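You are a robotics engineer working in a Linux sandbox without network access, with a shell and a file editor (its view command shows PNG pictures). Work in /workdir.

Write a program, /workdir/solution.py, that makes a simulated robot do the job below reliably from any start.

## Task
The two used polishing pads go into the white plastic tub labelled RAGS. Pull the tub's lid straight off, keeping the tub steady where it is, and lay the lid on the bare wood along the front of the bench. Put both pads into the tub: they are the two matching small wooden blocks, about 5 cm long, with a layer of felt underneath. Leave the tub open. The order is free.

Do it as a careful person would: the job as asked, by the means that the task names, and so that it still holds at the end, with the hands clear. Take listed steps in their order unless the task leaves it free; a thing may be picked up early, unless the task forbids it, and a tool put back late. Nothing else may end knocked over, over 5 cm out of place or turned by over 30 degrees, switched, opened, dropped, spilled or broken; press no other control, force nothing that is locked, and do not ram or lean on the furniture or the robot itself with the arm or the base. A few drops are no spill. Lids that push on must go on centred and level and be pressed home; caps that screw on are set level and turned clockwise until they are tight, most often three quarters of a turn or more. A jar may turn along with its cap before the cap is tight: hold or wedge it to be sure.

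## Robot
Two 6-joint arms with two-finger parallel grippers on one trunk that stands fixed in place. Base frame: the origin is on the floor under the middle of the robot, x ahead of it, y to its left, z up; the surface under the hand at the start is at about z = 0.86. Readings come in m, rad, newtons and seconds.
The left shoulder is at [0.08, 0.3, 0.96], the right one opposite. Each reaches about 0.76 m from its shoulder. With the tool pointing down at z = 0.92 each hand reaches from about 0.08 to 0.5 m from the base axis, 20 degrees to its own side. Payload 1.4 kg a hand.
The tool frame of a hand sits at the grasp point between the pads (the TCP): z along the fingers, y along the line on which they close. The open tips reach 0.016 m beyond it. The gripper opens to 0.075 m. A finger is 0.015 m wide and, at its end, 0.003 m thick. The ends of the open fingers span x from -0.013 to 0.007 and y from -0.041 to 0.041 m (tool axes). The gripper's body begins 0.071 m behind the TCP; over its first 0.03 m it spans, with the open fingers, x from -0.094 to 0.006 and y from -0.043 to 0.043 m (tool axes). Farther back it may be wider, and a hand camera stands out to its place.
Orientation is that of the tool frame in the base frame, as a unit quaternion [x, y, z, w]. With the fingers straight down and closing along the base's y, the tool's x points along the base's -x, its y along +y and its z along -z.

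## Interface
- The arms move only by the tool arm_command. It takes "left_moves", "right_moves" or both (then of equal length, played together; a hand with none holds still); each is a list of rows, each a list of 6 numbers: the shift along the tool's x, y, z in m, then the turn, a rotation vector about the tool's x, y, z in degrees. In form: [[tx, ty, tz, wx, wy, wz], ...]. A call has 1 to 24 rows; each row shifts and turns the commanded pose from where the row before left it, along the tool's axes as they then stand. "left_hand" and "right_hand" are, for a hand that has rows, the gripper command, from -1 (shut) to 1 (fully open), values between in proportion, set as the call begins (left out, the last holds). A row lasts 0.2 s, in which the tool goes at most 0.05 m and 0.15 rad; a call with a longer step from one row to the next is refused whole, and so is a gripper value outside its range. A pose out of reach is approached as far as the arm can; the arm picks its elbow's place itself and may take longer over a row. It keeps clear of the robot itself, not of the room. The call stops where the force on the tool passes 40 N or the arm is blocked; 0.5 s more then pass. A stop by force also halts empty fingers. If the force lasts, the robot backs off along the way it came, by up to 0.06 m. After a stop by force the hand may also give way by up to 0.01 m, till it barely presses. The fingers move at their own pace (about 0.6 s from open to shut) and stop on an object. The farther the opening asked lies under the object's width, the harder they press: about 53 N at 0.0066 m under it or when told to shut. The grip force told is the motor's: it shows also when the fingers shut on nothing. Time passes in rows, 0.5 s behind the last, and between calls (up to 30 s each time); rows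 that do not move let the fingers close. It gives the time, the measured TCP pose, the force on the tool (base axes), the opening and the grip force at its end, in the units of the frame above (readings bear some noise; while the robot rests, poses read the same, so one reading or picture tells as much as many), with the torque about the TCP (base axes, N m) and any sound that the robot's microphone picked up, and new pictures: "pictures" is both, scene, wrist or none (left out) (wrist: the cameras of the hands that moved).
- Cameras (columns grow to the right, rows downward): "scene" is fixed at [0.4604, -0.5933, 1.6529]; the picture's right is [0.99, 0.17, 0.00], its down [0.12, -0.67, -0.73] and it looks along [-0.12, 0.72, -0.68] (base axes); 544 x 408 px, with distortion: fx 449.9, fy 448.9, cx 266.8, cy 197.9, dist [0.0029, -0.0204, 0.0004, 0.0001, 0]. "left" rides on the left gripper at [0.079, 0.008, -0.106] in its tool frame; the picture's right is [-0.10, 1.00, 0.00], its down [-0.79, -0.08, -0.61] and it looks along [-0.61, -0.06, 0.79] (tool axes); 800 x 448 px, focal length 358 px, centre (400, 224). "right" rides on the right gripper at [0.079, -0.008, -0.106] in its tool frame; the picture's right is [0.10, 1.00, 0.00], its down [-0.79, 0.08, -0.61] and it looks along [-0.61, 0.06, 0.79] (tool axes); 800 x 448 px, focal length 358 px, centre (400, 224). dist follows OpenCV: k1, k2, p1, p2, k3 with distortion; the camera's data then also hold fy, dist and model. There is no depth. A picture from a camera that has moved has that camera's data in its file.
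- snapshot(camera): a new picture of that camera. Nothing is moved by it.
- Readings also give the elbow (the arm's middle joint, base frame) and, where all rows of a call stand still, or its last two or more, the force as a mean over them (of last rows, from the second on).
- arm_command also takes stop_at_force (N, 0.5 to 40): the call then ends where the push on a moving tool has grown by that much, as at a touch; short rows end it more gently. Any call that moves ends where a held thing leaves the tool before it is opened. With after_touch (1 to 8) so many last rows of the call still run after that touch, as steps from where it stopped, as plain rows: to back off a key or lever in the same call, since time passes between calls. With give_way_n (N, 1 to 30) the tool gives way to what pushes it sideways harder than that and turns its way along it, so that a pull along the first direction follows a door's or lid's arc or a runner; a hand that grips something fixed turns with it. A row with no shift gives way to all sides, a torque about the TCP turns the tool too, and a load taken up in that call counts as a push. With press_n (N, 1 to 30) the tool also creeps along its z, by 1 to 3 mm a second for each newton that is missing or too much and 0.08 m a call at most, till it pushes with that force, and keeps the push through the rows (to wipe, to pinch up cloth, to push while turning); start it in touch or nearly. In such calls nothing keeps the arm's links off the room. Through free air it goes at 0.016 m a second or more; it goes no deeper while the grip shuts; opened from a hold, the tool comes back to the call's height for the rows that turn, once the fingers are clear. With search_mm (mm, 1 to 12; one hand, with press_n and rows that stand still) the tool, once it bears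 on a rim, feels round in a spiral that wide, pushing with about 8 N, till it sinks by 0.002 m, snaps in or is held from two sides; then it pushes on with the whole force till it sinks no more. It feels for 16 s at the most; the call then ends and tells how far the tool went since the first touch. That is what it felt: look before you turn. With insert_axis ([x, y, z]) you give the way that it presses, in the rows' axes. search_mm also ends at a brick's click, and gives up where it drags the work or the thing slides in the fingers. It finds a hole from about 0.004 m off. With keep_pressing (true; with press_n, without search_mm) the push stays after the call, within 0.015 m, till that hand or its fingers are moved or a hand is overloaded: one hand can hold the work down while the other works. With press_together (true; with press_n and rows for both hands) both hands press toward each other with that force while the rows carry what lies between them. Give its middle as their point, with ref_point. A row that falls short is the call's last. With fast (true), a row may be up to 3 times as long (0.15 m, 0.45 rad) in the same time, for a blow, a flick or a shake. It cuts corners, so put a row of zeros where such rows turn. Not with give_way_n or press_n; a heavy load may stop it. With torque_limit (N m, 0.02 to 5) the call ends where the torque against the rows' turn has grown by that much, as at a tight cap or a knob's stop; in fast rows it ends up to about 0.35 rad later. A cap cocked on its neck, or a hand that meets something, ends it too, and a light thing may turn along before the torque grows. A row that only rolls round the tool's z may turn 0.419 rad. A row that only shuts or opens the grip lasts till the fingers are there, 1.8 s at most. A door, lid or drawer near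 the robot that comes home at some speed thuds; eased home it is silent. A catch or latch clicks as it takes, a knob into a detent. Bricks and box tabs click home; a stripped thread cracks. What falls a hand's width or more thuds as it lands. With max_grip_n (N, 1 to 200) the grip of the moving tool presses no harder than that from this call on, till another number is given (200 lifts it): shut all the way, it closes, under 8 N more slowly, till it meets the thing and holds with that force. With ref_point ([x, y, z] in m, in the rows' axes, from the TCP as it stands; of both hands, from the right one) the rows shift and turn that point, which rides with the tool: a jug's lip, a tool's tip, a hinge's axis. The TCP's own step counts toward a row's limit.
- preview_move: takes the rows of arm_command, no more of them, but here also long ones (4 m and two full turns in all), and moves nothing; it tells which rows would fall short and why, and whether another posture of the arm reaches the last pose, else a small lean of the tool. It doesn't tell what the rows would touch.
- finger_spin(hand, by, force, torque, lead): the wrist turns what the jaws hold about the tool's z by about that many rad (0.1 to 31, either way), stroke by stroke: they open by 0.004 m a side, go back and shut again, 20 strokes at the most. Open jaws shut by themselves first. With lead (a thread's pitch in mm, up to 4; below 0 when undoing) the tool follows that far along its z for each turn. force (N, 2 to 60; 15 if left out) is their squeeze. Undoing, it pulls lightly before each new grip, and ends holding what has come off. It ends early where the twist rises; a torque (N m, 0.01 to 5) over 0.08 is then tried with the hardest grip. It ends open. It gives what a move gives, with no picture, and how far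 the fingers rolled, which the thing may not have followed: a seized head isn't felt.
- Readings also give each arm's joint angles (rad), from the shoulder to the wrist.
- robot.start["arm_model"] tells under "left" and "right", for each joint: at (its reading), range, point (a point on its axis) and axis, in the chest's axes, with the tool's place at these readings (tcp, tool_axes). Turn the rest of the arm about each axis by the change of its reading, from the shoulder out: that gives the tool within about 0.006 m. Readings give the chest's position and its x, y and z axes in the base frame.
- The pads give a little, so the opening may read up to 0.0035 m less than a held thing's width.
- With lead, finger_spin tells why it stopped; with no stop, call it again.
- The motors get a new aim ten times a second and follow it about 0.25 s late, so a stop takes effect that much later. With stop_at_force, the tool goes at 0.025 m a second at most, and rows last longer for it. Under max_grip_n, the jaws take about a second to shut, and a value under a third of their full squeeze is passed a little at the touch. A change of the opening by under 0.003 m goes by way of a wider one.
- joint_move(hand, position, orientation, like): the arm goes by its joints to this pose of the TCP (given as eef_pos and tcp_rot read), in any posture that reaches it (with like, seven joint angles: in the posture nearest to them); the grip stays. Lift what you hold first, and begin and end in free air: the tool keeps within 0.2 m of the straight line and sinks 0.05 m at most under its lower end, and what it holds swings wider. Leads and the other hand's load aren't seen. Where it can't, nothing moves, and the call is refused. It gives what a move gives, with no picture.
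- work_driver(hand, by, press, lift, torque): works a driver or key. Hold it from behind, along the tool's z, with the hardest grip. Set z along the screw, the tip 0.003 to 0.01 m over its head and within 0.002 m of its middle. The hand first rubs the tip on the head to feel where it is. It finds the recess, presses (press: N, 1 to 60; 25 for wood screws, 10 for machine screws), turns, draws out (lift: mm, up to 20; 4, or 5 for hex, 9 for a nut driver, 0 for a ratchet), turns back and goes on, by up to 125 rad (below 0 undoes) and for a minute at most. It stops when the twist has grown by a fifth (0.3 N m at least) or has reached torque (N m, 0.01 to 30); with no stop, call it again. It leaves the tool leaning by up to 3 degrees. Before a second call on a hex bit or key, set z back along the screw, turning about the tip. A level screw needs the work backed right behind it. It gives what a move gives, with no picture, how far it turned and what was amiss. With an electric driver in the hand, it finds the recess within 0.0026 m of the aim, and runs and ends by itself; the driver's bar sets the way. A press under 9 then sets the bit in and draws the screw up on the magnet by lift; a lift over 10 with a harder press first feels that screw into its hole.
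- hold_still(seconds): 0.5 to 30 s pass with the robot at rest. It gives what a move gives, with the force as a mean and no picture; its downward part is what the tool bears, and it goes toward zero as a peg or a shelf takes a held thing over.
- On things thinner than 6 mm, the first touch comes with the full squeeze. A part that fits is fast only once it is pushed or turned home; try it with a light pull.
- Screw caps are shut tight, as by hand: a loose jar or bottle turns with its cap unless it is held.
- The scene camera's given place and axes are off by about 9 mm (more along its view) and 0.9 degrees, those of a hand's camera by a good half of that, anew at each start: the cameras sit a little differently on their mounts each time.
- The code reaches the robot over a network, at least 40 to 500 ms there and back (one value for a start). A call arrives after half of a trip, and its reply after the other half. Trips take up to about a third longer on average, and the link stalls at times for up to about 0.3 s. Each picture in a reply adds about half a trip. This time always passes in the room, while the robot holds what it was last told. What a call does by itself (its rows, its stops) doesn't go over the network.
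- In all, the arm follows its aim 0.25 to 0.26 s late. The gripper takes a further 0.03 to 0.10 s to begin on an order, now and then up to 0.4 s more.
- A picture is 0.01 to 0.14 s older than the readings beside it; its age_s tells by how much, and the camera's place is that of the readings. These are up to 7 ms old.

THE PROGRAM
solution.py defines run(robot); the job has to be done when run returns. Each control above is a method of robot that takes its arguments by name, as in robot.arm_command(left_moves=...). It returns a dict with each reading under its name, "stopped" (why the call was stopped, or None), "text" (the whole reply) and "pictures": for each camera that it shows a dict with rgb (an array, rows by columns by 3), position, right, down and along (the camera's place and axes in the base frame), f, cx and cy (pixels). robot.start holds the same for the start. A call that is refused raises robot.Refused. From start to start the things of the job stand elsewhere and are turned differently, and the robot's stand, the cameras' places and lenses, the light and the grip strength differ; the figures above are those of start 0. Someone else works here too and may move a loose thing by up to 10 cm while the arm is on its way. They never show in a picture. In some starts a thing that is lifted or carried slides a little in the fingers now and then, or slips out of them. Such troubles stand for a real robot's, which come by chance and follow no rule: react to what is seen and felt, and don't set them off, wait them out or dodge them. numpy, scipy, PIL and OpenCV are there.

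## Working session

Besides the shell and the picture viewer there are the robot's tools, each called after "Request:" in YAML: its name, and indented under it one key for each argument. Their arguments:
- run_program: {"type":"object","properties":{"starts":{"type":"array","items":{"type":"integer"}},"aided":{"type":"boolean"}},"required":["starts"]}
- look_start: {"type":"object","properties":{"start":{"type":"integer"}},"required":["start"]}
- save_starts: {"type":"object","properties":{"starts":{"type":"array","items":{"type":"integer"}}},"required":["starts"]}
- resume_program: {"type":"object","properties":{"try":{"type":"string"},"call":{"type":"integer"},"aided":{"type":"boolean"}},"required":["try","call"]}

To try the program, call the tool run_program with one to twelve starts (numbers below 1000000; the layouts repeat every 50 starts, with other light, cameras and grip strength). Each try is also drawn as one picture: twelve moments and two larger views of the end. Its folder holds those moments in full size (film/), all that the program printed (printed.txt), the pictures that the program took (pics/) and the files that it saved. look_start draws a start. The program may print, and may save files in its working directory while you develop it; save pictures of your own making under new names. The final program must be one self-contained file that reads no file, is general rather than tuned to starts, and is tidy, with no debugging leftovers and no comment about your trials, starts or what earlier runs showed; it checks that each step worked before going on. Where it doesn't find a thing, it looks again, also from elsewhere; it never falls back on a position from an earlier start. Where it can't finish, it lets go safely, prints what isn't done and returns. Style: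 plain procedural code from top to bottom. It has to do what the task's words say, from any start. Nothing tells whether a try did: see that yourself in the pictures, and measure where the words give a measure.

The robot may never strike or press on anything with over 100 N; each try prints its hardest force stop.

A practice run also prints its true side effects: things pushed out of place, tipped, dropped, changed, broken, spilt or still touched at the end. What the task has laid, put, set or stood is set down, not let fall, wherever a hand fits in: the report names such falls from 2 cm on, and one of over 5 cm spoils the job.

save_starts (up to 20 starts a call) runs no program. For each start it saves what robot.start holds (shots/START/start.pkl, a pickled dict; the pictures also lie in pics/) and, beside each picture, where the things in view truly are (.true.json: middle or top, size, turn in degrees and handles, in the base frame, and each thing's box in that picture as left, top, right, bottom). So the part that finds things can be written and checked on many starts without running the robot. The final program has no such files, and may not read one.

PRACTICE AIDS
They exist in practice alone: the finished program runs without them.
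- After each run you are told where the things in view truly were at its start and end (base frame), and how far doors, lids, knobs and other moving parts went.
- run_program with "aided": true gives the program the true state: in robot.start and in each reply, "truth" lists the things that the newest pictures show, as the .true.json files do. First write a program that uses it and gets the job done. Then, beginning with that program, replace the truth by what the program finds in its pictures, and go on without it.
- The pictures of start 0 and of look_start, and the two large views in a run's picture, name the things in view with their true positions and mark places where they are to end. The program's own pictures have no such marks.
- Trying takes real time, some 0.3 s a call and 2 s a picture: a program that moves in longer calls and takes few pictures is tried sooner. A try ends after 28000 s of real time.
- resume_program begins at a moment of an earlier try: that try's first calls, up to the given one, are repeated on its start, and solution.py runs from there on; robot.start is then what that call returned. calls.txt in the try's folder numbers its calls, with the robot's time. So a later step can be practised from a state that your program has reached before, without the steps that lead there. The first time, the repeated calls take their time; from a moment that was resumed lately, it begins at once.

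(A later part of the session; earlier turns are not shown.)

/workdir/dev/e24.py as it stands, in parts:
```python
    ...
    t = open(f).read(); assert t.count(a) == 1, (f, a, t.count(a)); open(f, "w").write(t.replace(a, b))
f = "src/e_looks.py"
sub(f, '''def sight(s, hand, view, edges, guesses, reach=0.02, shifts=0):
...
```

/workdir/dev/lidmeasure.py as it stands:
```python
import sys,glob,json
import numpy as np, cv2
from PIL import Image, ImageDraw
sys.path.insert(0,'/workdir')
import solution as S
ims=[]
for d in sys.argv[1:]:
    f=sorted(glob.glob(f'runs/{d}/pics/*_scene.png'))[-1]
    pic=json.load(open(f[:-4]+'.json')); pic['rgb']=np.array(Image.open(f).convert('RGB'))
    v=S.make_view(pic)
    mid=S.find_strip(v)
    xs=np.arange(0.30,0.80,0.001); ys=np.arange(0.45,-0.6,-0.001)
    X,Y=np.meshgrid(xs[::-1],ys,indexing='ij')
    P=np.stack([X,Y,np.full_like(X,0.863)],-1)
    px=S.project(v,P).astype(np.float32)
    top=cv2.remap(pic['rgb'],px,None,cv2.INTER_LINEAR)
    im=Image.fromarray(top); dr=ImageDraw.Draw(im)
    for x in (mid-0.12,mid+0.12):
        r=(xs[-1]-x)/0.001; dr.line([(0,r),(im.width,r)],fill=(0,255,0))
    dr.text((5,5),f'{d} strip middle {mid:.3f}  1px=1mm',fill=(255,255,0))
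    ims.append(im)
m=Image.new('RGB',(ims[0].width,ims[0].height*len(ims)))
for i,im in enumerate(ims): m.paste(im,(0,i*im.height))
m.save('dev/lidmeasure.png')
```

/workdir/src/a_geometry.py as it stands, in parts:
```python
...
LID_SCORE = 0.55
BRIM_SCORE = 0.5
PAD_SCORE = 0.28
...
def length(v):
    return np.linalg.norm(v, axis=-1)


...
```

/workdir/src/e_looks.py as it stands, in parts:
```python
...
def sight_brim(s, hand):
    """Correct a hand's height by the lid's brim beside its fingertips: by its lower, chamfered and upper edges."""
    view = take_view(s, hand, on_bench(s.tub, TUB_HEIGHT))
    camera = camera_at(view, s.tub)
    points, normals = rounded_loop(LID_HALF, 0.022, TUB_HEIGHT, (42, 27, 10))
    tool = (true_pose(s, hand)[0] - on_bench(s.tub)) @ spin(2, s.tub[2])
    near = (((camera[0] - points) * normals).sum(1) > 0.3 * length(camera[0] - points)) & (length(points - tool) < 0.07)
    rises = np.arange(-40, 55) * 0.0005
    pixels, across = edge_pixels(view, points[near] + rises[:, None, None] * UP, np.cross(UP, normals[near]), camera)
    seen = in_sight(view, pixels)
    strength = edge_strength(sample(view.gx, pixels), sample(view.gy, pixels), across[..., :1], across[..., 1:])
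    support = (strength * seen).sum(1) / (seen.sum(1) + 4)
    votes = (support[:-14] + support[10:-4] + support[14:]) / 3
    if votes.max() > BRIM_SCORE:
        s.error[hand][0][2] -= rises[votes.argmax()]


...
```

```bash
cd /workdir; cat src/c_vision*
```

```text
# ---------------------------------------------------------------- pictures

YELLOW, WARM, BRIGHT = range(3)


def camera_pose(picture):
    axes = np.column_stack([picture["right"], picture["down"], picture["along"]])
    return np.array(picture["position"], float), Rotation.from_matrix(axes).as_matrix()


def project(view, points, camera=None):
    """The pixel positions of points, for the view's own camera pose or another."""
    t, R = camera or view.camera
    local = (points - t) @ R
    flat = local[..., :2] / np.maximum(local[..., 2:], 0.01)
    r2 = np.minimum((flat ** 2).sum(-1, keepdims=True), 1.5)
    return flat * (1 + view.lens[0] * r2 + view.lens[1] * r2 ** 2) * view.focal + view.centre


def sample(image, pixels):
    """Bilinear image values at an array of pixel positions."""
    rows = np.asarray(pixels, np.float32).reshape(len(pixels), -1, 2)
    values = cv2.remap(image, rows, None, cv2.INTER_LINEAR, borderMode=cv2.BORDER_REPLICATE)
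    return values.reshape(pixels.shape[:-1] + image.shape[2:])


def in_sight(view, pixels):
    """Which pixel positions lie in the picture and aren't covered by the robot."""
    size = np.array(view.hidden.shape[::-1])
    whole = np.clip(pixels, 0, size - 1).astype(int)
    return ((pixels > 2) & (pixels < size - 3)).all(-1) & (view.hidden[whole[..., 1], whole[..., 0]] == 0)


def make_view(picture):
    """A picture with its camera model, its colour gradients and the maps that tell wood from plastic."""
    rgb = cv2.GaussianBlur(picture["rgb"].astype(np.float32), (0, 0), 0.9)
    red, green, blue = np.moveaxis(np.log(rgb + 5), -1, 0)
    yellow = green - blue
    tone = np.dstack([np.log(rgb + 25), 1.2 * yellow * rgb[..., 1] / (rgb[..., 1] + 12)])
    return SimpleNamespace(
        camera=camera_pose(picture), lens=picture.get("dist", (0, 0)),
        focal=np.array([picture["f"], picture.get("fy", picture["f"])]),
        centre=np.array([picture["cx"], picture["cy"]]),
        gx=cv2.Sobel(tone, cv2.CV_32F, 1, 0) / 8, gy=cv2.Sobel(tone, cv2.CV_32F, 0, 1) / 8,
        colour=np.dstack([yellow, red - blue, green]), hidden=np.zeros(yellow.shape, np.uint8))


def hide_robot(s, view, own_hand, depth):
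    """Mark the pixels that are covered by parts of the robot nearer to the camera than depth."""
    t, R = view.camera
    for hand in SIDE:
        centres, radii = arm_spheres(hand, posture(s, hand), opening_of(s, hand), s.load[hand])
        distances = (centres - t) @ R[:, 2]
        pixels = np.clip(project(view, centres), -4000, 4000).astype(np.int32)
        doubt = 0.003 if hand == own_hand else 0.015
        if hand == own_hand or 0.05 < distances[0] < depth:
            for finger in (pixels[0:FINGER_POINTS:2], pixels[1:FINGER_POINTS:2]):
                hull = cv2.convexHull(finger.copy())
                cv2.fillConvexPoly(view.hidden, hull, 1)
                cv2.polylines(view.hidden, [hull], True, 1, int(2 * doubt * view.focal[0] / distances[0]))
        for pixel, radius, distance in zip(pixels, radii, distances):
            if radius and radius + 0.02 < distance < depth:
                cv2.circle(view.hidden, pixel.tolist(), int((radius + doubt) * view.focal[0] / distance), 1, -1)


def hide_tub(view, tub):
    """Mark the pixels that are covered by the tub."""
    loops = [rounded_loop(LID_HALF + 0.004, 0.022, height)[0] for height in (0, TUB_HEIGHT + LID_THICKNESS)]
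    pixels = np.clip(project(view, place(on_bench(tub), spin(2, tub[2]), np.vstack(loops))), -4000, 4000)
    cv2.fillConvexPoly(view.hidden, cv2.convexHull(pixels.astype(np.int32)), 1)


# ---------------------------------------------------------------- outlines of the things


def rounded_loop(half, corner, height, counts=(14, 9, 5)):
    """Points and outward normals round a level rounded rectangle."""
    points, normals = [], []
    for side in range(4):
        a, b = np.subtract(half, corner)[:: 1 - 2 * (side % 2)]
        arc = heading((np.arange(counts[2]) + 0.5) / counts[2] * np.pi / 2)
        along = 1 - (2 * np.arange(counts[side % 2]) + 1) / counts[side % 2]
        out = np.vstack([arc, np.tile([0, 1, 0], (len(along), 1))])
        core = np.vstack([np.tile([a, b, height], (len(arc), 1)), np.outer(along, [a, 0, 0]) + [0, b, height]])
        points.append((core + corner * out) @ spin(2, side * np.pi / 2).T)
        normals.append(out @ spin(2, side * np.pi / 2).T)
    return np.vstack(points), np.vstack(normals)


def prism_edges(eye, loops, body, heights, counts=(14, 9, 5)):
    """Points and directions of the edges that an upright body shows to the eye.

    Each loop is (half sizes, corner radius, height, whether its far side shows from above).
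    """
    edges = []
    for half, corner, height, on_top in loops:
        points, normals = rounded_loop(half, corner, height, counts)
        shows = (((eye - points) * normals).sum(1) > 0.01) | (on_top and eye[2] > height + 0.012)
        edges.append(np.hstack([points, np.cross(UP, normals)])[shows])
    points = rounded_loop(*body, 0, (1, 1, 30))[0]
    bearing = wrap(np.arctan2(*(points - eye)[:, 1::-1].T) - np.arctan2(-eye[1], -eye[0]))
    for flank in (bearing.argmin(), bearing.argmax()):
        edges.append(np.r_[points[flank], UP] + np.outer(heights, [0, 0, 1, 0, 0, 0]))
    edges = np.vstack(edges)
    return edges[:, :3], edges[:, 3:]


def tub_edges(eye, top):
    foot = [((0.0646, 0.0462), 0.0178, 0.0232, False), ((0.0622, 0.0452), 0.018, 0, False)]
    return prism_edges(eye, top + foot, ((0.0628, 0.0452), 0.012), np.linspace(0.03, 0.142, 20))


def shut_tub_edges(eye):
    return tub_edges(eye, [(LID_HALF, 0.022, TUB_HEIGHT + LID_THICKNESS, True), (LID_HALF, 0.022, TUB_HEIGHT, False)])


def open_tub_edges(eye):
    return tub_edges(eye, [(TUB_HALF, 0.018, TUB_HEIGHT, True), (TUB_HALF - 0.003, 0.015, TUB_HEIGHT, True)])


def lid_edges(eye):
    return prism_edges(eye, [(LID_HALF, 0.022, LID_THICKNESS, True)], (LID_HALF, 0.022), [0.003])


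def pad_edges(eye):
    half = PAD_SIZE[:2] / 2
    loops = [(half - 0.001, 0.003, PAD_SIZE[2] - 0.001, True), (half, 0.002, 0.005, False), (half, 0.002, 0, False)]
    return prism_edges(eye, loops, (half, 0.003), np.linspace(0.007, 0.024, 5), (9, 6, 1))


def finger_edges(opening):
    """Points and directions along the fingers' outline as their own camera sees it, in tool axes."""
    corners = np.array([[-0.0306, 0, -0.021], [-0.0165, 0, 0.0011], [-0.0042, 0, 0.0148], [0.0076, 0, 0.0157],
                        [0.0079, 0.0021, 0.0129], [0.0079, 0.0068, -0.0132], [0.0079, 0.016, -0.0355]])
    points, directions = [], []
    for side in (-1, 1):
        outline = (corners + [0, opening / 2, 0]) * [1, side, 1]
        for a, b, count in zip(outline, outline[1:], (8, 6, 4, 2, 7, 8)):
            points.append(a + np.outer((np.arange(count) + 0.5) / count, b - a))
            directions.append(np.tile((b - a) / length(b - a), (count, 1)))
    return np.vstack(points), np.vstack(directions)


# ---------------------------------------------------------------- fitting outlines to pictures


def nudged(camera, step):
    """A camera pose after a step: a rotation vector, then a shift."""
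    return camera[0] + step[3:], turn(step[:3]) @ camera[1]


def edge_pixels(view, points, directions, camera):
    """Where edges fall in the picture, and their normals there."""
    pixels = project(view, points, camera)
    along = project(view, points + 0.001 * directions, camera) - pixels
    return pixels, along[..., ::-1] * [-1, 1] / (length(along)[..., None] + 1e-9)


def edge_strength(gx, gy, nx, ny):
    """From 0 to 1: how clear an edge the gradients show across the normal."""
    across = np.maximum(length(gx * nx + gy * ny) - length(gx * ny - gy * nx), 0)
    return across / (across + 0.04)


def edge_profiles(view, pixels, normals, reach):
    """Offsets along the normals, up to reach pixels either way, and the edge strengths there."""
    offsets = np.arange(-reach, reach + 0.1, 0.5)
    line = pixels[:, None] + offsets[:, None] * normals[:, None]
    return offsets, edge_strength(sample(view.gx, line), sample(view.gy, line), *normals.T[..., None, None])


def nearest_edges(view, pixels, normals, reach):
    """The offset along each normal to the likeliest edge, and how much it is worth."""
    offsets, strength = edge_profiles(view, pixels, normals, reach + 1)
    before, here, after = strength[:, :-2], strength[:, 1:-1], strength[:, 2:]
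    worth = here * (here >= np.maximum(before, after)) * np.exp(-0.5 * (offsets[1:-1] / (0.6 * reach)) ** 2)
    peaks = offsets[1:-1] + 0.25 * np.clip((after - before) / np.maximum(2 * here - before - after, 1e-6), -1, 1)
    best = np.arange(len(pixels)), worth.argmax(1)
    return peaks[best], worth[best]


def edge_jacobian(view, points, normals, camera):
    """How far edges move along their normals as the camera turns and shifts."""
    here = project(view, points, camera)
    return np.column_stack([((project(view, points, nudged(camera, 1e-5 * step)) - here) * normals).sum(1) / 1e-5
                            for step in np.eye(6)])


def fit_camera(view, edges, camera, step, reaches, doubt):
    """Refine the step that takes a camera, given in a thing's axes, to where the thing's edges fit."""
    stiffness = np.diag(np.repeat(4 / np.square(doubt), 3))
    for reach in reaches:
        moved = nudged(camera, step)
        points, directions = edges(moved[0])
        pixels, normals = edge_pixels(view, points, directions, moved)
        seen = in_sight(view, pixels)
        if seen.sum() < 20:
            return 0.0, step
        offsets, worth = nearest_edges(view, pixels[seen], normals[seen], reach)
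        J = edge_jacobian(view, points[seen], normals[seen], moved)
        change = np.zeros(6)
        for _ in range(4):
            weighted = J.T * worth / (1 + ((offsets - J @ change) / (0.35 * reach)) ** 2)
            change = np.linalg.solve(weighted @ J + stiffness, weighted @ offsets - stiffness @ step)
        step = step + change
    return (worth * np.exp(-0.5 * (offsets - J @ change) ** 2)).sum() / (seen.sum() + 8), step


def edge_maps(view, grain):
    """Blurred edge strengths for eight directions; what the robot hides counts as faintly likely."""
    maps = []
    for angle in np.arange(8) * np.pi / 8:
        strength = edge_strength(view.gx, view.gy, np.float32(np.cos(angle)), np.float32(np.sin(angle)))
        strength = cv2.GaussianBlur(cv2.dilate(strength, np.ones((grain // 2 * 2 + 1,) * 2)), (0, 0), grain / 2)
        maps.append(np.pad(np.where(view.hidden, 0.15, strength)[1:-1, 1:-1], 1, constant_values=0.15))
    return np.array(maps, np.float32)


def edge_votes(maps, pixels, normals):
    """The mean of the edge maps along outlines."""
    layers = np.round(np.arctan2(normals[..., 1], normals[..., 0]) * 8 / np.pi).astype(int) % 8
    pixels = np.clip(pixels + 0.5, 0, np.array(maps.shape[:0:-1]) - 1).astype(int)
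    return maps[layers, pixels[..., 1], pixels[..., 0]].mean(-1)


def rough_fits(view, maps, edges, camera, reach, grain, rolls, shifts):
    """Try an outline all round its expected place, rolled and at other distances: (score, step) pairs."""
    points, directions = edges(camera[0])
    gaze = points.mean(0) - camera[0]
    angles = np.arange(-reach / length(gaze), reach / length(gaze), grain / view.focal[0])
    gaze /= length(gaze)
    sideways = np.cross(gaze, camera[1][:, 1])
    pans = np.array([sideways, np.cross(gaze, sideways)]) / length(sideways)
    grid = np.column_stack(combinations(angles, angles))
    fits = []
    for roll, shift in zip(*combinations(rolls, shifts)):
        step = np.r_[gaze * roll, gaze * shift]
        pixels, normals = edge_pixels(view, points, directions, nudged(camera, step))
        slopes = [(project(view, points, nudged(camera, step + np.r_[0.01 * pan, 0, 0, 0])) - pixels) / 0.01
                  for pan in pans]
        scores = edge_votes(maps, pixels + np.tensordot(grid, slopes, 1), normals)
        fits += [(scores[i], step + np.r_[grid[i] @ pans, 0, 0, 0]) for i in np.argsort(-scores)[:2]]
    return fits


def camera_at(view, thing):
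    """The view's camera in the axes of a thing that stands at (x, y, yaw)."""
    R = spin(2, thing[2])
    return (view.camera[0] - on_bench(thing)) @ R, R.T @ view.camera[1]


def standing_place(view, camera, height):
    """The (x, y, yaw) of a thing, from the camera in its axes: where its middle's ray meets that height."""
    R = view.camera[1] @ camera[1].T
    ray = R @ (height * UP - camera[0])
    middle = view.camera[0] + ray * (BENCH + height - view.camera[0][2]) / ray[2]
    return np.r_[middle[:2], np.arctan2(R[1, 0] - R[0, 1], R[0, 0] + R[1, 1])]


def outline_scores(view, maps, edges, places, yaw):
    """How well the edge maps bear out an outline at each of these places, which lie near each other."""
    points, directions = edges(camera_at(view, [*places.mean(0)[:2], yaw])[0])
    few = slice(None, None, len(points) // 30)
    points = places[:, None] + points[few] @ spin(2, yaw).T
    return edge_votes(maps, *edge_pixels(view, points, directions[few] @ spin(2, yaw).T, view.camera))


def search(view, edges, places, height, count=6):
    """Look for a thing of that height all over these places on the bench: (score, (x, y, yaw)), best first."""
    maps = edge_maps(view, 4)
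    distinct = maps - 0.6 * maps.mean(0)
    places = places[in_sight(view, project(view, places + height / 2 * UP))]
    places = places[np.argsort(places[:, 1])]
    if len(places) < 8:
        return []
    yaws = np.radians(np.arange(0, 180, 12))
    scores = np.vstack([np.column_stack([outline_scores(view, distinct, edges, part, yaw) for yaw in yaws])
                        for part in np.array_split(places, 8)])
    found = []
    for _ in range(count):
        i, j = np.unravel_index(scores.argmax(), scores.shape)
        if scores[i, j] < 0:
            break
        thing = np.r_[places[i, :2], yaws[j]]
        scores[length(places - places[i]) < 0.025] = -1
        fits = []
        for twist in (-0.15, 0, 0.15):
            camera = camera_at(view, thing + [0, 0, twist])
            step = max(rough_fits(view, maps, edges, camera, 0.012, 2, 0, [-0.02, 0, 0.02]), key=lambda fit: fit[0])[1]
            score, step = fit_camera(view, edges, camera, step, (4, 3, 2, 2), (0.06, 0.04))
            fits.append((score, standing_place(view, nudged(camera, step), height / 2)))
        found.append(max(fits, key=lambda fit: fit[0]))
    return sorted(found, key=lambda fit: -fit[0])


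def bench_grid(xs, ys):
    return np.column_stack(combinations(xs, ys, BENCH))


def find_strip(view):
    """The x of the middle of the bare wood, or None; the floor before it and the mat behind are colder and darker."""
    xs = np.arange(0.2, 0.9, 0.005)
    pixels = project(view, bench_grid(xs, np.arange(-0.6, 0.3, 0.01))).reshape(len(xs), -1, 2)
    seen, colours = in_sight(view, pixels), sample(view.colour, pixels)[..., [WARM, BRIGHT]]
    depth = round(STRIP_DEPTH / 0.005) + 1
    best = 0.09, None
    for first in range(4, len(xs) - depth - 3):
        rows = first + np.arange(depth)
        wood = (colours[rows] * seen[rows, :, None]).sum(0) / np.maximum(seen[rows].sum(0), 1)[:, None]
        contrast = 0
        for weight, edge, beyond in ((0.8, rows[:3], rows[:3] - 4), (1, rows[-3:], rows[-3:] + 4)):
            known = seen[edge].all(0) & seen[beyond].all(0)
            drop = (np.minimum(wood, colours[edge].mean(0)) - colours[beyond].mean(0)).min(-1)
            contrast += weight * np.maximum(drop[known], 0).sum() / (known.sum() + 40)
        if contrast > best[0]:
            best = contrast, xs[first - 1] + STRIP_DEPTH / 2
    return best[1]


def wood_colour(s, view):
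    """The median yellowness, warmth and brightness of the bare wood in a view."""
    pixels = project(view, bench_grid(s.strip + np.linspace(-0.08, 0.08, 9), np.arange(-0.5, 0.4, 0.02)))
    seen = in_sight(view, pixels)
    return np.median(sample(view.colour, pixels)[seen] if seen.any() else view.colour.reshape(-1, 3), axis=0)


def lidlike(view, wood, places):
    """Which places show white plastic, there and all round."""
    points = places[:, None] + 0.025 * heading(np.arange(6) * np.pi / 3)
    colours = sample(view.colour, project(view, points))
    return ((colours[..., WARM] < 0.5 * wood[WARM]) & (colours[..., BRIGHT] > wood[BRIGHT] - 0.1)).mean(1) > 0.8


def padlike(view, wood, places):
    """Which places show a wooden top and, toward the camera, a wooden side that is darker or yellower."""
    toward = (view.camera[0] - places) * [1, 1, 0]
    toward /= length(toward)[:, None]
    points = places[:, None] + toward[:, None] * np.c_[[0, -0.008, 0.018]] + np.outer([0.027, 0.027, 0.015], UP)
    top, beyond, side = np.moveaxis(sample(view.colour, project(view, points)) - wood, 1, 0)
    wooden = np.min([top[:, WARM], beyond[:, WARM], side[:, WARM]], 0) > -0.3 * wood[WARM]
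    return wooden & (side[:, YELLOW] + 0.5 * (top[:, BRIGHT] - side[:, BRIGHT]) > 0.1)


def find_pads(s, view, places, least):
    """The pads that a view shows at these places on the bench, as (x, y, yaw), the likeliest first."""
    wood = wood_colour(s, view)
    pads = []
    for score, pad in search(view, pad_edges, places[padlike(view, wood, places)], PAD_SIZE[2]):
        on_mat = pad[0] > s.strip + STRIP_DEPTH / 2
        if score > least + 0.1 * on_mat and all(length((pad - other)[:2]) > 0.028 for other in pads):
            pads.append(pad)
    return pads
```

```bash
cd /workdir; sed -i 's/^BRIM_SCORE = 0.5$/BRIM_SCORE = 0.55/' src/a_geometry.py
python3 - <<'E'
p='src/e_looks.py'
t=open(p).read()
old='''    near = (((camera[0] - points) * normals).sum(1) > 0.3 * length(camera[0] - points)) & (length(points - tool) < 0.07)
'''
new='''    facing = ((camera[0] - points) * normals).sum(1) > 0.3 * length(camera[0] - points)
    near = facing & (length(points - tool) < 0.07)
'''
assert old in t
open(p,'w').write(t.replace(old,new))
E
dev/build.sh; awk 'length>120{print FILENAME": "FNR}' solution.py; python3 -m pyflakes solution.py 2>/dev/null; cp solution.py dev/final_v6.py; rm -rf dev/src_v6; cp -r src dev/src_v6; grep -n "open(\|truth\|imwrite" solution.py
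```

```text
1617 solution.py
```

Request:
run_program:
  starts: [346,396,326,344,371,302,303,304,305,309,310,311]

```text
start 346: the program ran to its end; ended at 310 s after 135 calls; force stops 0; side effects: none; picture: runs/121_start346/film.png
truly, at the start (base frame, m): white tub middle [0.558, 0.157, 0.935], turned -74.0 degrees; bench front strip top [0.505, -0.45, 0.86], turned -90.0 degrees; felt oil pad middle [0.451, 0.056, 0.874], turned 175.0 degrees; felt wax pad middle [0.446, -0.067, 0.874], turned 93.0 degrees; white tub lid middle [0.558, 0.157, 1.014], turned -74.0 degrees; oil dish middle [0.695, 0.38, 0.874], turned -90.0 degrees; bone nut blank middle [0.735, 0.295, 0.866], turned -82.0 degrees; sanding block middle [0.715, 0.47, 0.878], turned -2.0 degrees; steel screw dish middle [0.695, 0.085, 0.872], turned -90.0 degrees; A tuning key middle [0.799, 0.33, 0.914], turned to -0.0 degrees (shut 0.0, open 360.0); D tuning key middle [0.799, 0.365, 0.905], turned to -0.0 degrees (shut 0.0, open 360.0); guitar bridge middle [0.695, -0.015, 0.869], turned -10.0 degrees; old toothbrush middle [0.765, 0.08, 0.871], turned -88.0 degrees; green battery middle [0.66, -0.635, 0.887], turned -90.0 degrees; green buffing compound bar middle [0.753, -0.068, 0.871], turned -84.0 degrees; bass thumbwheel middle [0.811, -0.388, 0.971], turned to 0.0 degrees (shut 0.0, open 360.0)
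truly, at the end (base frame, m): white tub middle [0.568, 0.16, 0.935], turned -72.0 degrees; bench front strip top [0.505, -0.45, 0.86], turned -90.0 degrees; felt oil pad middle [0.568, 0.127, 0.908], turned 47.0 degrees; white tub lid middle [0.518, -0.21, 0.863], turned -81.0 degrees
truly, parts that move: A tuning key turns from 0 (shut) to 360 (open) degrees: -0 at the start, -0 to -0 on the way, -0 at the end; D tuning key turns from 0 (shut) to 360 (open) degrees: -0 at the start, -0 to -0 on the way, -0 at the end; bass thumbwheel turns from 0 (shut) to 360 (open) degrees: 0 at the start, 0 to 0 on the way, 0 at the end; pickup selector switch turns from -22 (shut) to 22 (open) degrees: -0 at the start, -0 to -0 on the way, -0 at the end; low E tuning key turns from 0 (shut) to 360 (open) degrees: -0 at the start, -0 to -0 on the way, -0 at the end; tailpiece turns from 0 (shut) to 110 (open) degrees: -0 at the start, -0 to -0 on the way, -0 at the end; first new fret slides from 0 (shut) to 2 (open) mm: 0 at the start, 0 to 0 on the way, 0 at the end; second new fret slides from 0 (shut) to 2 (open) mm: 0 at the start, 0 to 0 on the way, 0 at the end

start 396: the program ran to its end; ended at 264 s after 135 calls; force stops 0; side effects: none; picture: runs/121_start396/film.png
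truly, at the start (base frame, m): white tub middle [0.558, 0.157, 0.935], turned -74.0 degrees; bench front strip top [0.505, -0.45, 0.86], turned -90.0 degrees; felt oil pad middle [0.451, 0.056, 0.874], turned 175.0 degrees; felt wax pad middle [0.446, -0.067, 0.874], turned 93.0 degrees; white tub lid middle [0.558, 0.157, 1.014], turned -74.0 degrees; oil dish middle [0.695, 0.38, 0.874], turned -90.0 degrees; bone nut blank middle [0.735, 0.295, 0.866], turned -82.0 degrees; sanding block middle [0.715, 0.47, 0.878], turned -2.0 degrees; steel screw dish middle [0.695, 0.085, 0.872], turned -90.0 degrees; pickup selector switch middle [0.75, -0.184, 0.967], turned to -0.0 degrees (shut -22.0, open 22.0); low E tuning key middle [0.799, 0.295, 0.922], turned to -0.0 degrees (shut 0.0, open 360.0); guitar bridge middle [0.695, -0.015, 0.869], turned -10.0 degrees; old toothbrush middle [0.765, 0.08, 0.871], turned -88.0 degrees; green battery middle [0.66, -0.635, 0.887], turned -90.0 degrees; green buffing compound bar middle [0.753, -0.068, 0.871], turned -84.0 degrees; bass thumbwheel middle [0.811, -0.388, 0.971], turned to 0.0 degrees (shut 0.0, open 360.0)
truly, at the end (base frame, m): white tub middle [0.558, 0.163, 0.935], turned -73.0 degrees; bench front strip top [0.505, -0.45, 0.86], turned -90.0 degrees; felt oil pad middle [0.577, 0.139, 0.878], turned 108.0 degrees; felt wax pad middle [0.542, 0.186, 0.89], turned 115.0 degrees; white tub lid middle [0.513, -0.203, 0.863], turned -164.0 degrees
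truly, parts that move: pickup selector switch turns from -22 (shut) to 22 (open) degrees: -0 at the start, -0 to -0 on the way, -0 at the end; low E tuning key turns from 0 (shut) to 360 (open) degrees: -0 at the start, -0 to -0 on the way, -0 at the end; bass thumbwheel turns from 0 (shut) to 360 (open) degrees: 0 at the start, 0 to 0 on the way, 0 at the end; A tuning key turns from 0 (shut) to 360 (open) degrees: -0 at the start, -0 to -0 on the way, -0 at the end; first new fret slides from 0 (shut) to 2 (open) mm: 0 at the start, 0 to 0 on the way, 0 at the end; D tuning key turns from 0 (shut) to 360 (open) degrees: -0 at the start, -0 to -0 on the way, -0 at the end; second new fret slides from 0 (shut) to 2 (open) mm: 0 at the start, 0 to 0 on the way, 0 at the end

start 326: the program ran to its end; ended at 227 s after 116 calls; force stops 0; side effects: none; picture: runs/121_start326/film.png
truly, at the start (base frame, m): white tub middle [0.507, 0.127, 0.935], turned -62.0 degrees; bench front strip top [0.505, -0.55, 0.86], turned -90.0 degrees; felt oil pad middle [0.569, -0.152, 0.874], turned 164.0 degrees; felt wax pad middle [0.433, -0.142, 0.874], turned -105.0 degrees; white tub lid middle [0.507, 0.127, 1.014], turned -62.0 degrees; oil dish middle [0.695, 0.28, 0.874], turned -90.0 degrees; sanding block middle [0.715, 0.37, 0.878], turned -2.0 degrees; guitar bridge middle [0.695, -0.115, 0.869], turned -10.0 degrees; pickup selector switch middle [0.75, -0.284, 0.967], turned to -0.0 degrees (shut -22.0, open 22.0); green buffing compound bar middle [0.753, -0.168, 0.871], turned -84.0 degrees; steel screw dish middle [0.695, -0.015, 0.872], turned -90.0 degrees; practice fingerboard middle [0.745, 0.565, 0.875], turned -90.0 degrees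; fret hammer middle [0.775, 0.475, 0.87], turned 0.0 degrees
truly, at the end (base frame, m): white tub middle [0.507, 0.13, 0.935], turned -63.0 degrees; bench front strip top [0.505, -0.55, 0.86], turned -90.0 degrees; felt wax pad middle [0.48, 0.132, 0.89], turned 74.0 degrees; white tub lid middle [0.509, -0.292, 0.863], turned -167.0 degrees
truly, parts that move: pickup selector switch turns from -22 (shut) to 22 (open) degrees: -0 at the start, -0 to -0 on the way, -0 at the end; low E tuning key turns from 0 (shut) to 360 (open) degrees: -0 at the start, -0 to -0 on the way, -0 at the end; A tuning key turns from 0 (shut) to 360 (open) degrees: -0 at the start, -0 to -0 on the way, -0 at the end; D tuning key turns from 0 (shut) to 360 (open) degrees: -0 at the start, -0 to -0 on the way, -0 at the end

start 344: the program ran to its end; ended at 263 s after 117 calls; force stops 0; side effects: none; picture: runs/121_start344/film.png
truly, at the start (base frame, m): white tub middle [0.535, 0.038, 0.935], turned -137.0 degrees; bench front strip top [0.505, -0.7, 0.86], turned -90.0 degrees; felt oil pad middle [0.497, -0.323, 0.874], turned -109.0 degrees; felt wax pad middle [0.408, -0.097, 0.874], turned -25.0 degrees; guitar bridge middle [0.695, -0.265, 0.869], turned -10.0 degrees; white tub lid middle [0.535, 0.038, 1.014], turned -137.0 degrees; steel screw dish middle [0.695, -0.165, 0.872], turned -90.0 degrees; green buffing compound bar middle [0.753, -0.318, 0.871], turned -84.0 degrees; old toothbrush middle [0.765, -0.17, 0.871], turned -88.0 degrees
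truly, at the end (base frame, m): white tub middle [0.538, 0.035, 0.935], turned -140.0 degrees; bench front strip top [0.505, -0.7, 0.86], turned -90.0 degrees; felt oil pad middle [0.55, 0.044, 0.878], turned -129.0 degrees; felt wax pad middle [0.514, 0.009, 0.88], turned 121.0 degrees; white tub lid middle [0.508, 0.26, 0.863], turned -86.0 degrees
truly, parts that move: first new fret slides from 0 (shut) to 2 (open) mm: 0 at the start, 0 to 0 on the way, 0 at the end; second new fret slides from 0 (shut) to 2 (open) mm: 0 at the start, 0 to 0 on the way, 0 at the end; third new fret slides from 0 (shut) to 2 (open) mm: 0 at the start, 0 to 0 on the way, 0 at the end; pickup selector switch turns from -22 (shut) to 22 (open) degrees: -0 at the start, -0 to -0 on the way, -0 at the end; A tuning key turns from 0 (shut) to 360 (open) degrees: -0 at the start, -0 to -0 on the way, -0 at the end; D tuning key turns from 0 (shut) to 360 (open) degrees: -0 at the start, -0 to -0 on the way, -0 at the end; low E tuning key turns from 0 (shut) to 360 (open) degrees: -0 at the start, -0 to -0 on the way, -0 at the end; bass thumbwheel turns from 0 (shut) to 360 (open) degrees: 0 at the start, 0 to 0 on the way, 0 at the end
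Setback: the right camera does not show the pad where it was expected.

start 371: the program ran to its end; ended at 278 s after 118 calls; force stops 0; side effects: none; picture: runs/121_start371/film.png
truly, at the start (base frame, m): white tub middle [0.487, -0.035, 0.935], turned -140.0 degrees; felt oil pad middle [0.472, -0.2, 0.874], turned -175.0 degrees; felt wax pad middle [0.537, -0.166, 0.874], turned 92.0 degrees; steel screw dish middle [0.645, -0.165, 0.872], turned -90.0 degrees; oil dish middle [0.645, 0.13, 0.874], turned -90.0 degrees; white tub lid middle [0.487, -0.035, 1.014], turned -140.0 degrees; practice fingerboard middle [0.695, 0.415, 0.875], turned -90.0 degrees
truly, at the end (base frame, m): white tub middle [0.489, -0.037, 0.935], turned -147.0 degrees; bench front strip top [0.455, -0.7, 0.86], turned -90.0 degrees; felt wax pad middle [0.466, -0.053, 0.906], turned 36.0 degrees; white tub lid middle [0.454, 0.181, 0.863], turned -104.0 degrees
truly, parts that move: first new fret slides from 0 (shut) to 2 (open) mm: 0 at the start, 0 to 0 on the way, 0 at the end; second new fret slides from 0 (shut) to 2 (open) mm: 0 at the start, 0 to 0 on the way, 0 at the end; pickup selector switch turns from -22 (shut) to 22 (open) degrees: -0 at the start, -0 to -0 on the way, -0 at the end; low E tuning key turns from 0 (shut) to 360 (open) degrees: -0 at the start, -0 to -0 on the way, -0 at the end; D tuning key turns from 0 (shut) to 360 (open) degrees: -0 at the start, -0 to -0 on the way, -0 at the end; A tuning key turns from 0 (shut) to 360 (open) degrees: -0 at the start, -0 to -0 on the way, -0 at the end; B tuning key turns from 0 (shut) to 360 (open) degrees: 0 at the start, 0 to 0 on the way, 0 at the end

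start 302: the program ran to its end; ended at 254 s after 118 calls; force stops 0; side effects: none; picture: runs/121_start302/film.png
truly, at the start (base frame, m): white tub middle [0.565, 0.066, 0.935], turned 94.0 degrees; bench front strip top [0.505, -0.7, 0.86], turned -90.0 degrees; felt oil pad middle [0.597, -0.25, 0.874], turned -179.0 degrees; felt wax pad middle [0.414, -0.122, 0.874], turned -165.0 degrees; guitar bridge middle [0.695, -0.265, 0.869], turned -10.0 degrees; white tub lid middle [0.565, 0.066, 1.014], turned 94.0 degrees; steel screw dish middle [0.695, -0.165, 0.872], turned -90.0 degrees; sanding block middle [0.715, 0.22, 0.878], turned -2.0 degrees; oil dish middle [0.695, 0.13, 0.874], turned -90.0 degrees; green buffing compound bar middle [0.753, -0.318, 0.871], turned -84.0 degrees; pickup selector switch middle [0.75, -0.434, 0.967], turned to -0.0 degrees (shut -22.0, open 22.0); old toothbrush middle [0.765, -0.17, 0.871], turned -88.0 degrees; bone nut blank middle [0.735, 0.045, 0.866], turned -82.0 degrees; D tuning key middle [0.799, 0.115, 0.905], turned to -0.0 degrees (shut 0.0, open 360.0)
truly, at the end (base frame, m): white tub middle [0.573, 0.069, 0.935], turned 95.0 degrees; bench front strip top [0.505, -0.7, 0.86], turned -90.0 degrees; felt wax pad middle [0.574, 0.077, 0.878], turned -180.0 degrees; white tub lid middle [0.508, 0.263, 0.863], turned 36.0 degrees
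truly, parts that move: pickup selector switch turns from -22 (shut) to 22 (open) degrees: -0 at the start, -0 to -0 on the way, -0 at the end; D tuning key turns from 0 (shut) to 360 (open) degrees: -0 at the start, -0 to -0 on the way, -0 at the end; first new fret slides from 0 (shut) to 2 (open) mm: 0 at the start, 0 to 0 on the way, 0 at the end; low E tuning key turns from 0 (shut) to 360 (open) degrees: -0 at the start, -0 to -0 on the way, -0 at the end; A tuning key turns from 0 (shut) to 360 (open) degrees: -0 at the start, -0 to -0 on the way, -0 at the end; second new fret slides from 0 (shut) to 2 (open) mm: 0 at the start, 0 to 0 on the way, 0 at the end; third new fret slides from 0 (shut) to 2 (open) mm: 0 at the start, 0 to 0 on the way, 0 at the end

start 303: the program ran to its end; ended at 231 s after 115 calls; force stops 0; side effects: none; picture: runs/121_start303/film.png
truly, at the start (base frame, m): white tub middle [0.549, 0.024, 0.935], turned -73.0 degrees; bench front strip top [0.505, -0.65, 0.86], turned -90.0 degrees; felt oil pad middle [0.604, -0.259, 0.874], turned -95.0 degrees; felt wax pad middle [0.521, -0.281, 0.874], turned 28.0 degrees; guitar bridge middle [0.695, -0.215, 0.869], turned -10.0 degrees; white tub lid middle [0.549, 0.024, 1.014], turned -73.0 degrees; steel screw dish middle [0.695, -0.115, 0.872], turned -90.0 degrees; green buffing compound bar middle [0.753, -0.268, 0.871], turned -84.0 degrees; pickup selector switch middle [0.75, -0.384, 0.967], turned to -0.0 degrees (shut -22.0, open 22.0); old toothbrush middle [0.765, -0.12, 0.871], turned -88.0 degrees
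truly, at the end (base frame, m): white tub middle [0.554, 0.03, 0.935], turned -73.0 degrees; bench front strip top [0.505, -0.65, 0.86], turned -90.0 degrees; white tub lid middle [0.5, 0.232, 0.863], turned -78.0 degrees
truly, parts that move: pickup selector switch turns from -22 (shut) to 22 (open) degrees: -0 at the start, -0 to -0 on the way, -0 at the end; first new fret slides from 0 (shut) to 2 (open) mm: 0 at the start, 0 to 0 on the way, 0 at the end; second new fret slides from 0 (shut) to 2 (open) mm: 0 at the start, 0 to 0 on the way, 0 at the end; third new fret slides from 0 (shut) to 2 (open) mm: 0 at the start, 0 to 0 on the way, 0 at the end; D tuning key turns from 0 (shut) to 360 (open) degrees: -0 at the start, -0 to -0 on the way, -0 at the end; A tuning key turns from 0 (shut) to 360 (open) degrees: -0 at the start, -0 to -0 on the way, -0 at the end; low E tuning key turns from 0 (shut) to 360 (open) degrees: -0 at the start, -0 to -0 on the way, -0 at the end; high E tuning key turns from 0 (shut) to 360 (open) degrees: 0 at the start, 0 to 0 on the way, 0 at the end

start 304: the program ran to its end; ended at 235 s after 111 calls; force stops 0; side effects: none; picture: runs/121_start304/film.png
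truly, at the start (base frame, m): white tub middle [0.532, 0.184, 0.935], turned 119.0 degrees; bench front strip top [0.505, -0.65, 0.86], turned -90.0 degrees; felt oil pad middle [0.561, -0.25, 0.874], turned 160.0 degrees; felt wax pad middle [0.434, -0.09, 0.874], turned -7.0 degrees; white tub lid middle [0.532, 0.184, 1.014], turned 119.0 degrees; guitar bridge middle [0.695, -0.215, 0.869], turned -10.0 degrees; sanding block middle [0.715, 0.27, 0.878], turned -2.0 degrees; oil dish middle [0.695, 0.18, 0.874], turned -90.0 degrees; steel screw dish middle [0.695, -0.115, 0.872], turned -90.0 degrees; green buffing compound bar middle [0.753, -0.268, 0.871], turned -84.0 degrees; pickup selector switch middle [0.75, -0.384, 0.967], turned to -0.0 degrees (shut -22.0, open 22.0); bone nut blank middle [0.735, 0.095, 0.866], turned -82.0 degrees; old toothbrush middle [0.765, -0.12, 0.871], turned -88.0 degrees; A tuning key middle [0.799, 0.13, 0.914], turned to -0.0 degrees (shut 0.0, open 360.0)
truly, at the end (base frame, m): white tub middle [0.531, 0.189, 0.935], turned 119.0 degrees; bench front strip top [0.505, -0.65, 0.86], turned -90.0 degrees; felt wax pad middle [0.539, 0.175, 0.878], turned -66.0 degrees; white tub lid middle [0.506, -0.377, 0.863], turned -9.0 degrees; first new fret middle [0.667, 0.465, 0.894], slid to 0.0 (shut 0.0, open 0.002)
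truly, parts that move: pickup selector switch turns from -22 (shut) to 22 (open) degrees: -0 at the start, -0 to -0 on the way, -0 at the end; A tuning key turns from 0 (shut) to 360 (open) degrees: -0 at the start, -0 to -0 on the way, -0 at the end; low E tuning key turns from 0 (shut) to 360 (open) degrees: -0 at the start, -0 to -0 on the way, -0 at the end; D tuning key turns from 0 (shut) to 360 (open) degrees: -0 at the start, -0 to -0 on the way, -0 at the end; first new fret slides from 0 (shut) to 2 (open) mm: 0 at the start, 0 to 0 on the way, 0 at the end; second new fret slides from 0 (shut) to 2 (open) mm: 0 at the start, 0 to 0 on the way, 0 at the end; third new fret slides from 0 (shut) to 2 (open) mm: 0 at the start, 0 to 0 on the way, 0 at the end

start 305: the program ran to its end; ended at 268 s after 134 calls; force stops 0; side effects: none; picture: runs/121_start305/film.png
truly, at the start (base frame, m): white tub middle [0.474, 0.119, 0.935], turned 94.0 degrees; felt oil pad middle [0.468, -0.272, 0.874], turned -156.0 degrees; felt wax pad middle [0.38, -0.024, 0.874], turned 99.0 degrees; white tub lid middle [0.474, 0.119, 1.014], turned 94.0 degrees; guitar bridge middle [0.645, -0.215, 0.869], turned -10.0 degrees; oil dish middle [0.645, 0.18, 0.874], turned -90.0 degrees; first new fret middle [0.617, 0.465, 0.894], slid to 0.0 (shut 0.0, open 0.002); green buffing compound bar middle [0.703, -0.268, 0.871], turned -84.0 degrees; steel screw dish middle [0.645, -0.115, 0.872], turned -90.0 degrees; pickup selector switch middle [0.7, -0.384, 0.967], turned to -0.0 degrees (shut -22.0, open 22.0); practice fingerboard middle [0.695, 0.465, 0.875], turned -90.0 degrees; bone nut blank middle [0.685, 0.095, 0.866], turned -82.0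 degrees; old toothbrush middle [0.715, -0.12, 0.871], turned -88.0 degrees; A tuning key middle [0.749, 0.13, 0.914], turned to -0.0 degrees (shut 0.0, open 360.0); low E tuning key middle [0.749, 0.095, 0.922], turned to -0.0 degrees (shut 0.0, open 360.0); gold guitar middle [0.8, -0.301, 0.926], turned -90.0 degrees
truly, at the end (base frame, m): white tub middle [0.48, 0.126, 0.935], turned 91.0 degrees; bench front strip top [0.455, -0.65, 0.86], turned -90.0 degrees; felt wax pad middle [0.489, 0.092, 0.89], turned -126.0 degrees; white tub lid middle [0.459, -0.136, 0.863], turned 29.0 degrees
truly, parts that move: first new fret slides from 0 (shut) to 2 (open) mm: 0 at the start, 0 to 0 on the way, 0 at the end; pickup selector switch turns from -22 (shut) to 22 (open) degrees: -0 at the start, -0 to -0 on the way, -0 at the end; A tuning key turns from 0 (shut) to 360 (open) degrees: -0 at the start, -0 to -0 on the way, -0 at the end; low E tuning key turns from 0 (shut) to 360 (open) degrees: -0 at the start, -0 to -0 on the way, -0 at the end; D tuning key turns from 0 (shut) to 360 (open) degrees: -0 at the start, -0 to -0 on the way, -0 at the end
Setback: the right camera does not show the pad where it was expected.

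start 309: the program ran to its end; ended at 230 s after 117 calls; force stops 0; side effects: none; picture: runs/121_start309/film.png
truly, at the start (base frame, m): white tub middle [0.539, 0.089, 0.935], turned 58.0 degrees; bench front strip top [0.505, -0.7, 0.86], turned -90.0 degrees; felt oil pad middle [0.578, -0.123, 0.874], turned -178.0 degrees; felt wax pad middle [0.42, -0.066, 0.874], turned -54.0 degrees; white tub lid middle [0.539, 0.089, 1.014], turned 58.0 degrees; guitar bridge middle [0.695, -0.265, 0.869], turned -10.0 degrees; steel screw dish middle [0.695, -0.165, 0.872], turned -90.0 degrees; oil dish middle [0.695, 0.13, 0.874], turned -90.0 degrees; green buffing compound bar middle [0.753, -0.318, 0.871], turned -84.0 degrees; pickup selector switch middle [0.75, -0.434, 0.967], turned to -0.0 degrees (shut -22.0, open 22.0); old toothbrush middle [0.765, -0.17, 0.871], turned -88.0 degrees; bone nut blank middle [0.735, 0.045, 0.866], turned -82.0 degrees; D tuning key middle [0.799, 0.115, 0.905], turned to -0.0 degrees (shut 0.0, open 360.0)
truly, at the end (base frame, m): white tub middle [0.543, 0.095, 0.935], turned 58.0 degrees; bench front strip top [0.505, -0.7, 0.86], turned -90.0 degrees; felt oil pad middle [0.554, 0.098, 0.878], turned -125.0 degrees; felt wax pad middle [0.52, 0.06, 0.88], turned -35.0 degrees; white tub lid middle [0.513, 0.322, 0.863], turned 35.0 degrees
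truly, parts that move: pickup selector switch turns from -22 (shut) to 22 (open) degrees: -0 at the start, -0 to -0 on the way, -0 at the end; D tuning key turns from 0 (shut) to 360 (open) degrees: -0 at the start, -0 to -0 on the way, -0 at the end; low E tuning key turns from 0 (shut) to 360 (open) degrees: -0 at the start, -0 to -0 on the way, -0 at the end; A tuning key turns from 0 (shut) to 360 (open) degrees: -0 at the start, -0 to -0 on the way, -0 at the end; first new fret slides from 0 (shut) to 2 (open) mm: 0 at the start, 0 to 0 on the way, 0 at the end; second new fret slides from 0 (shut) to 2 (open) mm: 0 at the start, 0 to 0 on the way, 0 at the end; third new fret slides from 0 (shut) to 2 (open) mm: 0 at the start, 0 to 0 on the way, 0 at the end; B tuning key turns from 0 (shut) to 360 (open) degrees: 0 at the start, 0 to 0 on the way, 0 at the end

start 310: the program ran to its end; ended at 262 s after 120 calls; force stops 0; side effects: none; picture: runs/121_start310/film.png
truly, at the start (base frame, m): white tub middle [0.527, 0.224, 0.935], turned 104.0 degrees; felt oil pad middle [0.604, -0.078, 0.874], turned -100.0 degrees; felt wax pad middle [0.524, -0.118, 0.874], turned -126.0 degrees; white tub lid middle [0.527, 0.224, 1.014], turned 104.0 degrees; guitar bridge middle [0.695, -0.115, 0.869], turned -10.0 degrees; pickup selector switch middle [0.75, -0.284, 0.967], turned to -0.0 degrees (shut -22.0, open 22.0); green buffing compound bar middle [0.753, -0.168, 0.871], turned -84.0 degrees; oil dish middle [0.695, 0.28, 0.874], turned -90.0 degrees; steel screw dish middle [0.695, -0.015, 0.872], turned -90.0 degrees; bone nut blank middle [0.735, 0.195, 0.866], turned -82.0 degrees
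truly, at the end (base frame, m): white tub middle [0.525, 0.231, 0.935], turned 104.0 degrees; bench front strip top [0.505, -0.55, 0.86], turned -90.0 degrees; felt oil pad middle [0.499, 0.235, 0.88], turned -87.0 degrees; felt wax pad middle [0.538, 0.231, 0.878], turned -97.0 degrees
truly, parts that move: pickup selector switch turns from -22 (shut) to 22 (open) degrees: -0 at the start, -0 to -0 on the way, -0 at the end; low E tuning key turns from 0 (shut) to 360 (open) degrees: -0 at the start, -0 to -0 on the way, -0 at the end; A tuning key turns from 0 (shut) to 360 (open) degrees: -0 at the start, -0 to -0 on the way, -0 at the end; D tuning key turns from 0 (shut) to 360 (open) degrees: -0 at the start, -0 to -0 on the way, -0 at the end; first new fret slides from 0 (shut) to 2 (open) mm: 0 at the start, 0 to 0 on the way, 0 at the end; second new fret slides from 0 (shut) to 2 (open) mm: 0 at the start, 0 to 0 on the way, 0 at the end; third new fret slides from 0 (shut) to 2 (open) mm: 0 at the start, 0 to 0 on the way, 0 at the end
Setback: the right hand did not get hold of the pad.

start 311: the program ran to its end; ended at 241 s after 119 calls; force stops 0; side effects: none; picture: runs/121_start311/film.png
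truly, at the start (base frame, m): white tub middle [0.479, 0.171, 0.935], turned 177.0 degrees; felt oil pad middle [0.483, -0.108, 0.874], turned -80.0 degrees; felt wax pad middle [0.484, -0.21, 0.874], turned 122.0 degrees; white tub lid middle [0.479, 0.171, 1.014], turned 177.0 degrees; guitar bridge middle [0.645, -0.215, 0.869], turned -10.0 degrees; sanding block middle [0.665, 0.27, 0.878], turned -2.0 degrees; oil dish middle [0.645, 0.18, 0.874], turned -90.0 degrees; steel screw dish middle [0.645, -0.115, 0.872], turned -90.0 degrees; pickup screw middle [0.649, -0.118, 0.869], turned -109.0 degrees; practice fingerboard middle [0.695, 0.465, 0.875], turned -90.0 degrees; bone nut blank middle [0.685, 0.095, 0.866], turned -82.0 degrees; fret hammer middle [0.725, 0.375, 0.87], turned 0.0 degrees; old toothbrush middle [0.715, -0.12, 0.871], turned -88.0 degrees; D tuning key middle [0.749, 0.165, 0.905], turned to -0.0 degrees (shut 0.0, open 360.0); A tuning key middle [0.749, 0.13, 0.914], turned to -0.0 degrees (shut 0.0, open 360.0); low E tuning key middle [0.749, 0.095, 0.922], turned to -0.0 degrees (shut 0.0, open 360.0)
truly, at the end (base frame, m): white tub middle [0.482, 0.179, 0.935], turned 177.0 degrees; bench front strip top [0.455, -0.65, 0.86], turned -90.0 degrees; felt oil pad middle [0.464, 0.165, 0.878], turned 3.0 degrees; white tub lid middle [0.46, -0.378, 0.863], turned 87.0 degrees; first new fret middle [0.617, 0.465, 0.894], slid to 0.0 (shut 0.0, open 0.002); second new fret middle [0.651, 0.465, 0.894], slid to 0.0 (shut 0.0, open 0.002)
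truly, parts that move: D tuning key turns from 0 (shut) to 360 (open) degrees: -0 at the start, -0 to -0 on the way, -0 at the end; A tuning key turns from 0 (shut) to 360 (open) degrees: -0 at the start, -0 to -0 on the way, -0 at the end; low E tuning key turns from 0 (shut) to 360 (open) degrees: -0 at the start, -0 to -0 on the way, -0 at the end; second new fret slides from 0 (shut) to 2 (open) mm: 0 at the start, 0 to 0 on the way, 0 at the end; high E tuning key turns from 0 (shut) to 360 (open) degrees: 0 at the start, 0 to 0 on the way, 0 at the end; B tuning key turns from 0 (shut) to 360 (open) degrees: 0 at the start, 0 to 0 on the way, 0 at the end; first new fret slides from 0 (shut) to 2 (open) mm: 0 at the start, 0 to 0 on the way, 0 at the end; third new fret slides from 0 (shut) to 2 (open) mm: 0 at the start, 0 to 0 on the way, 0 at the end
```

```bash
cd /workdir; cat dev/ends.py; python3 dev/ends.py 121; ls dev/end121*; python3 dev/lidmeasure.py 121_start310
```

```text
import sys,glob
from PIL import Image, ImageDraw
n=sys.argv[1]
fs=sorted(glob.glob(f'runs/{n}_*/film.png'))
for k in range(0,len(fs),6):
    part=fs[k:k+6]
    m=Image.new('RGB',(1920,330*((len(part)+1)//2)))
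    for i,f in enumerate(part):
        im=Image.open(f).crop((0,560,1280,1000)).resize((960,330))
        ImageDraw.Draw(im).text((5,5),f.split('/')[1],fill=(255,255,0))
        m.paste(im,((i%2)*960,(i//2)*330))
    m.save(f'dev/end{n}_{k//6}.png')
dev/end121_0.png
dev/end121_1.png
```

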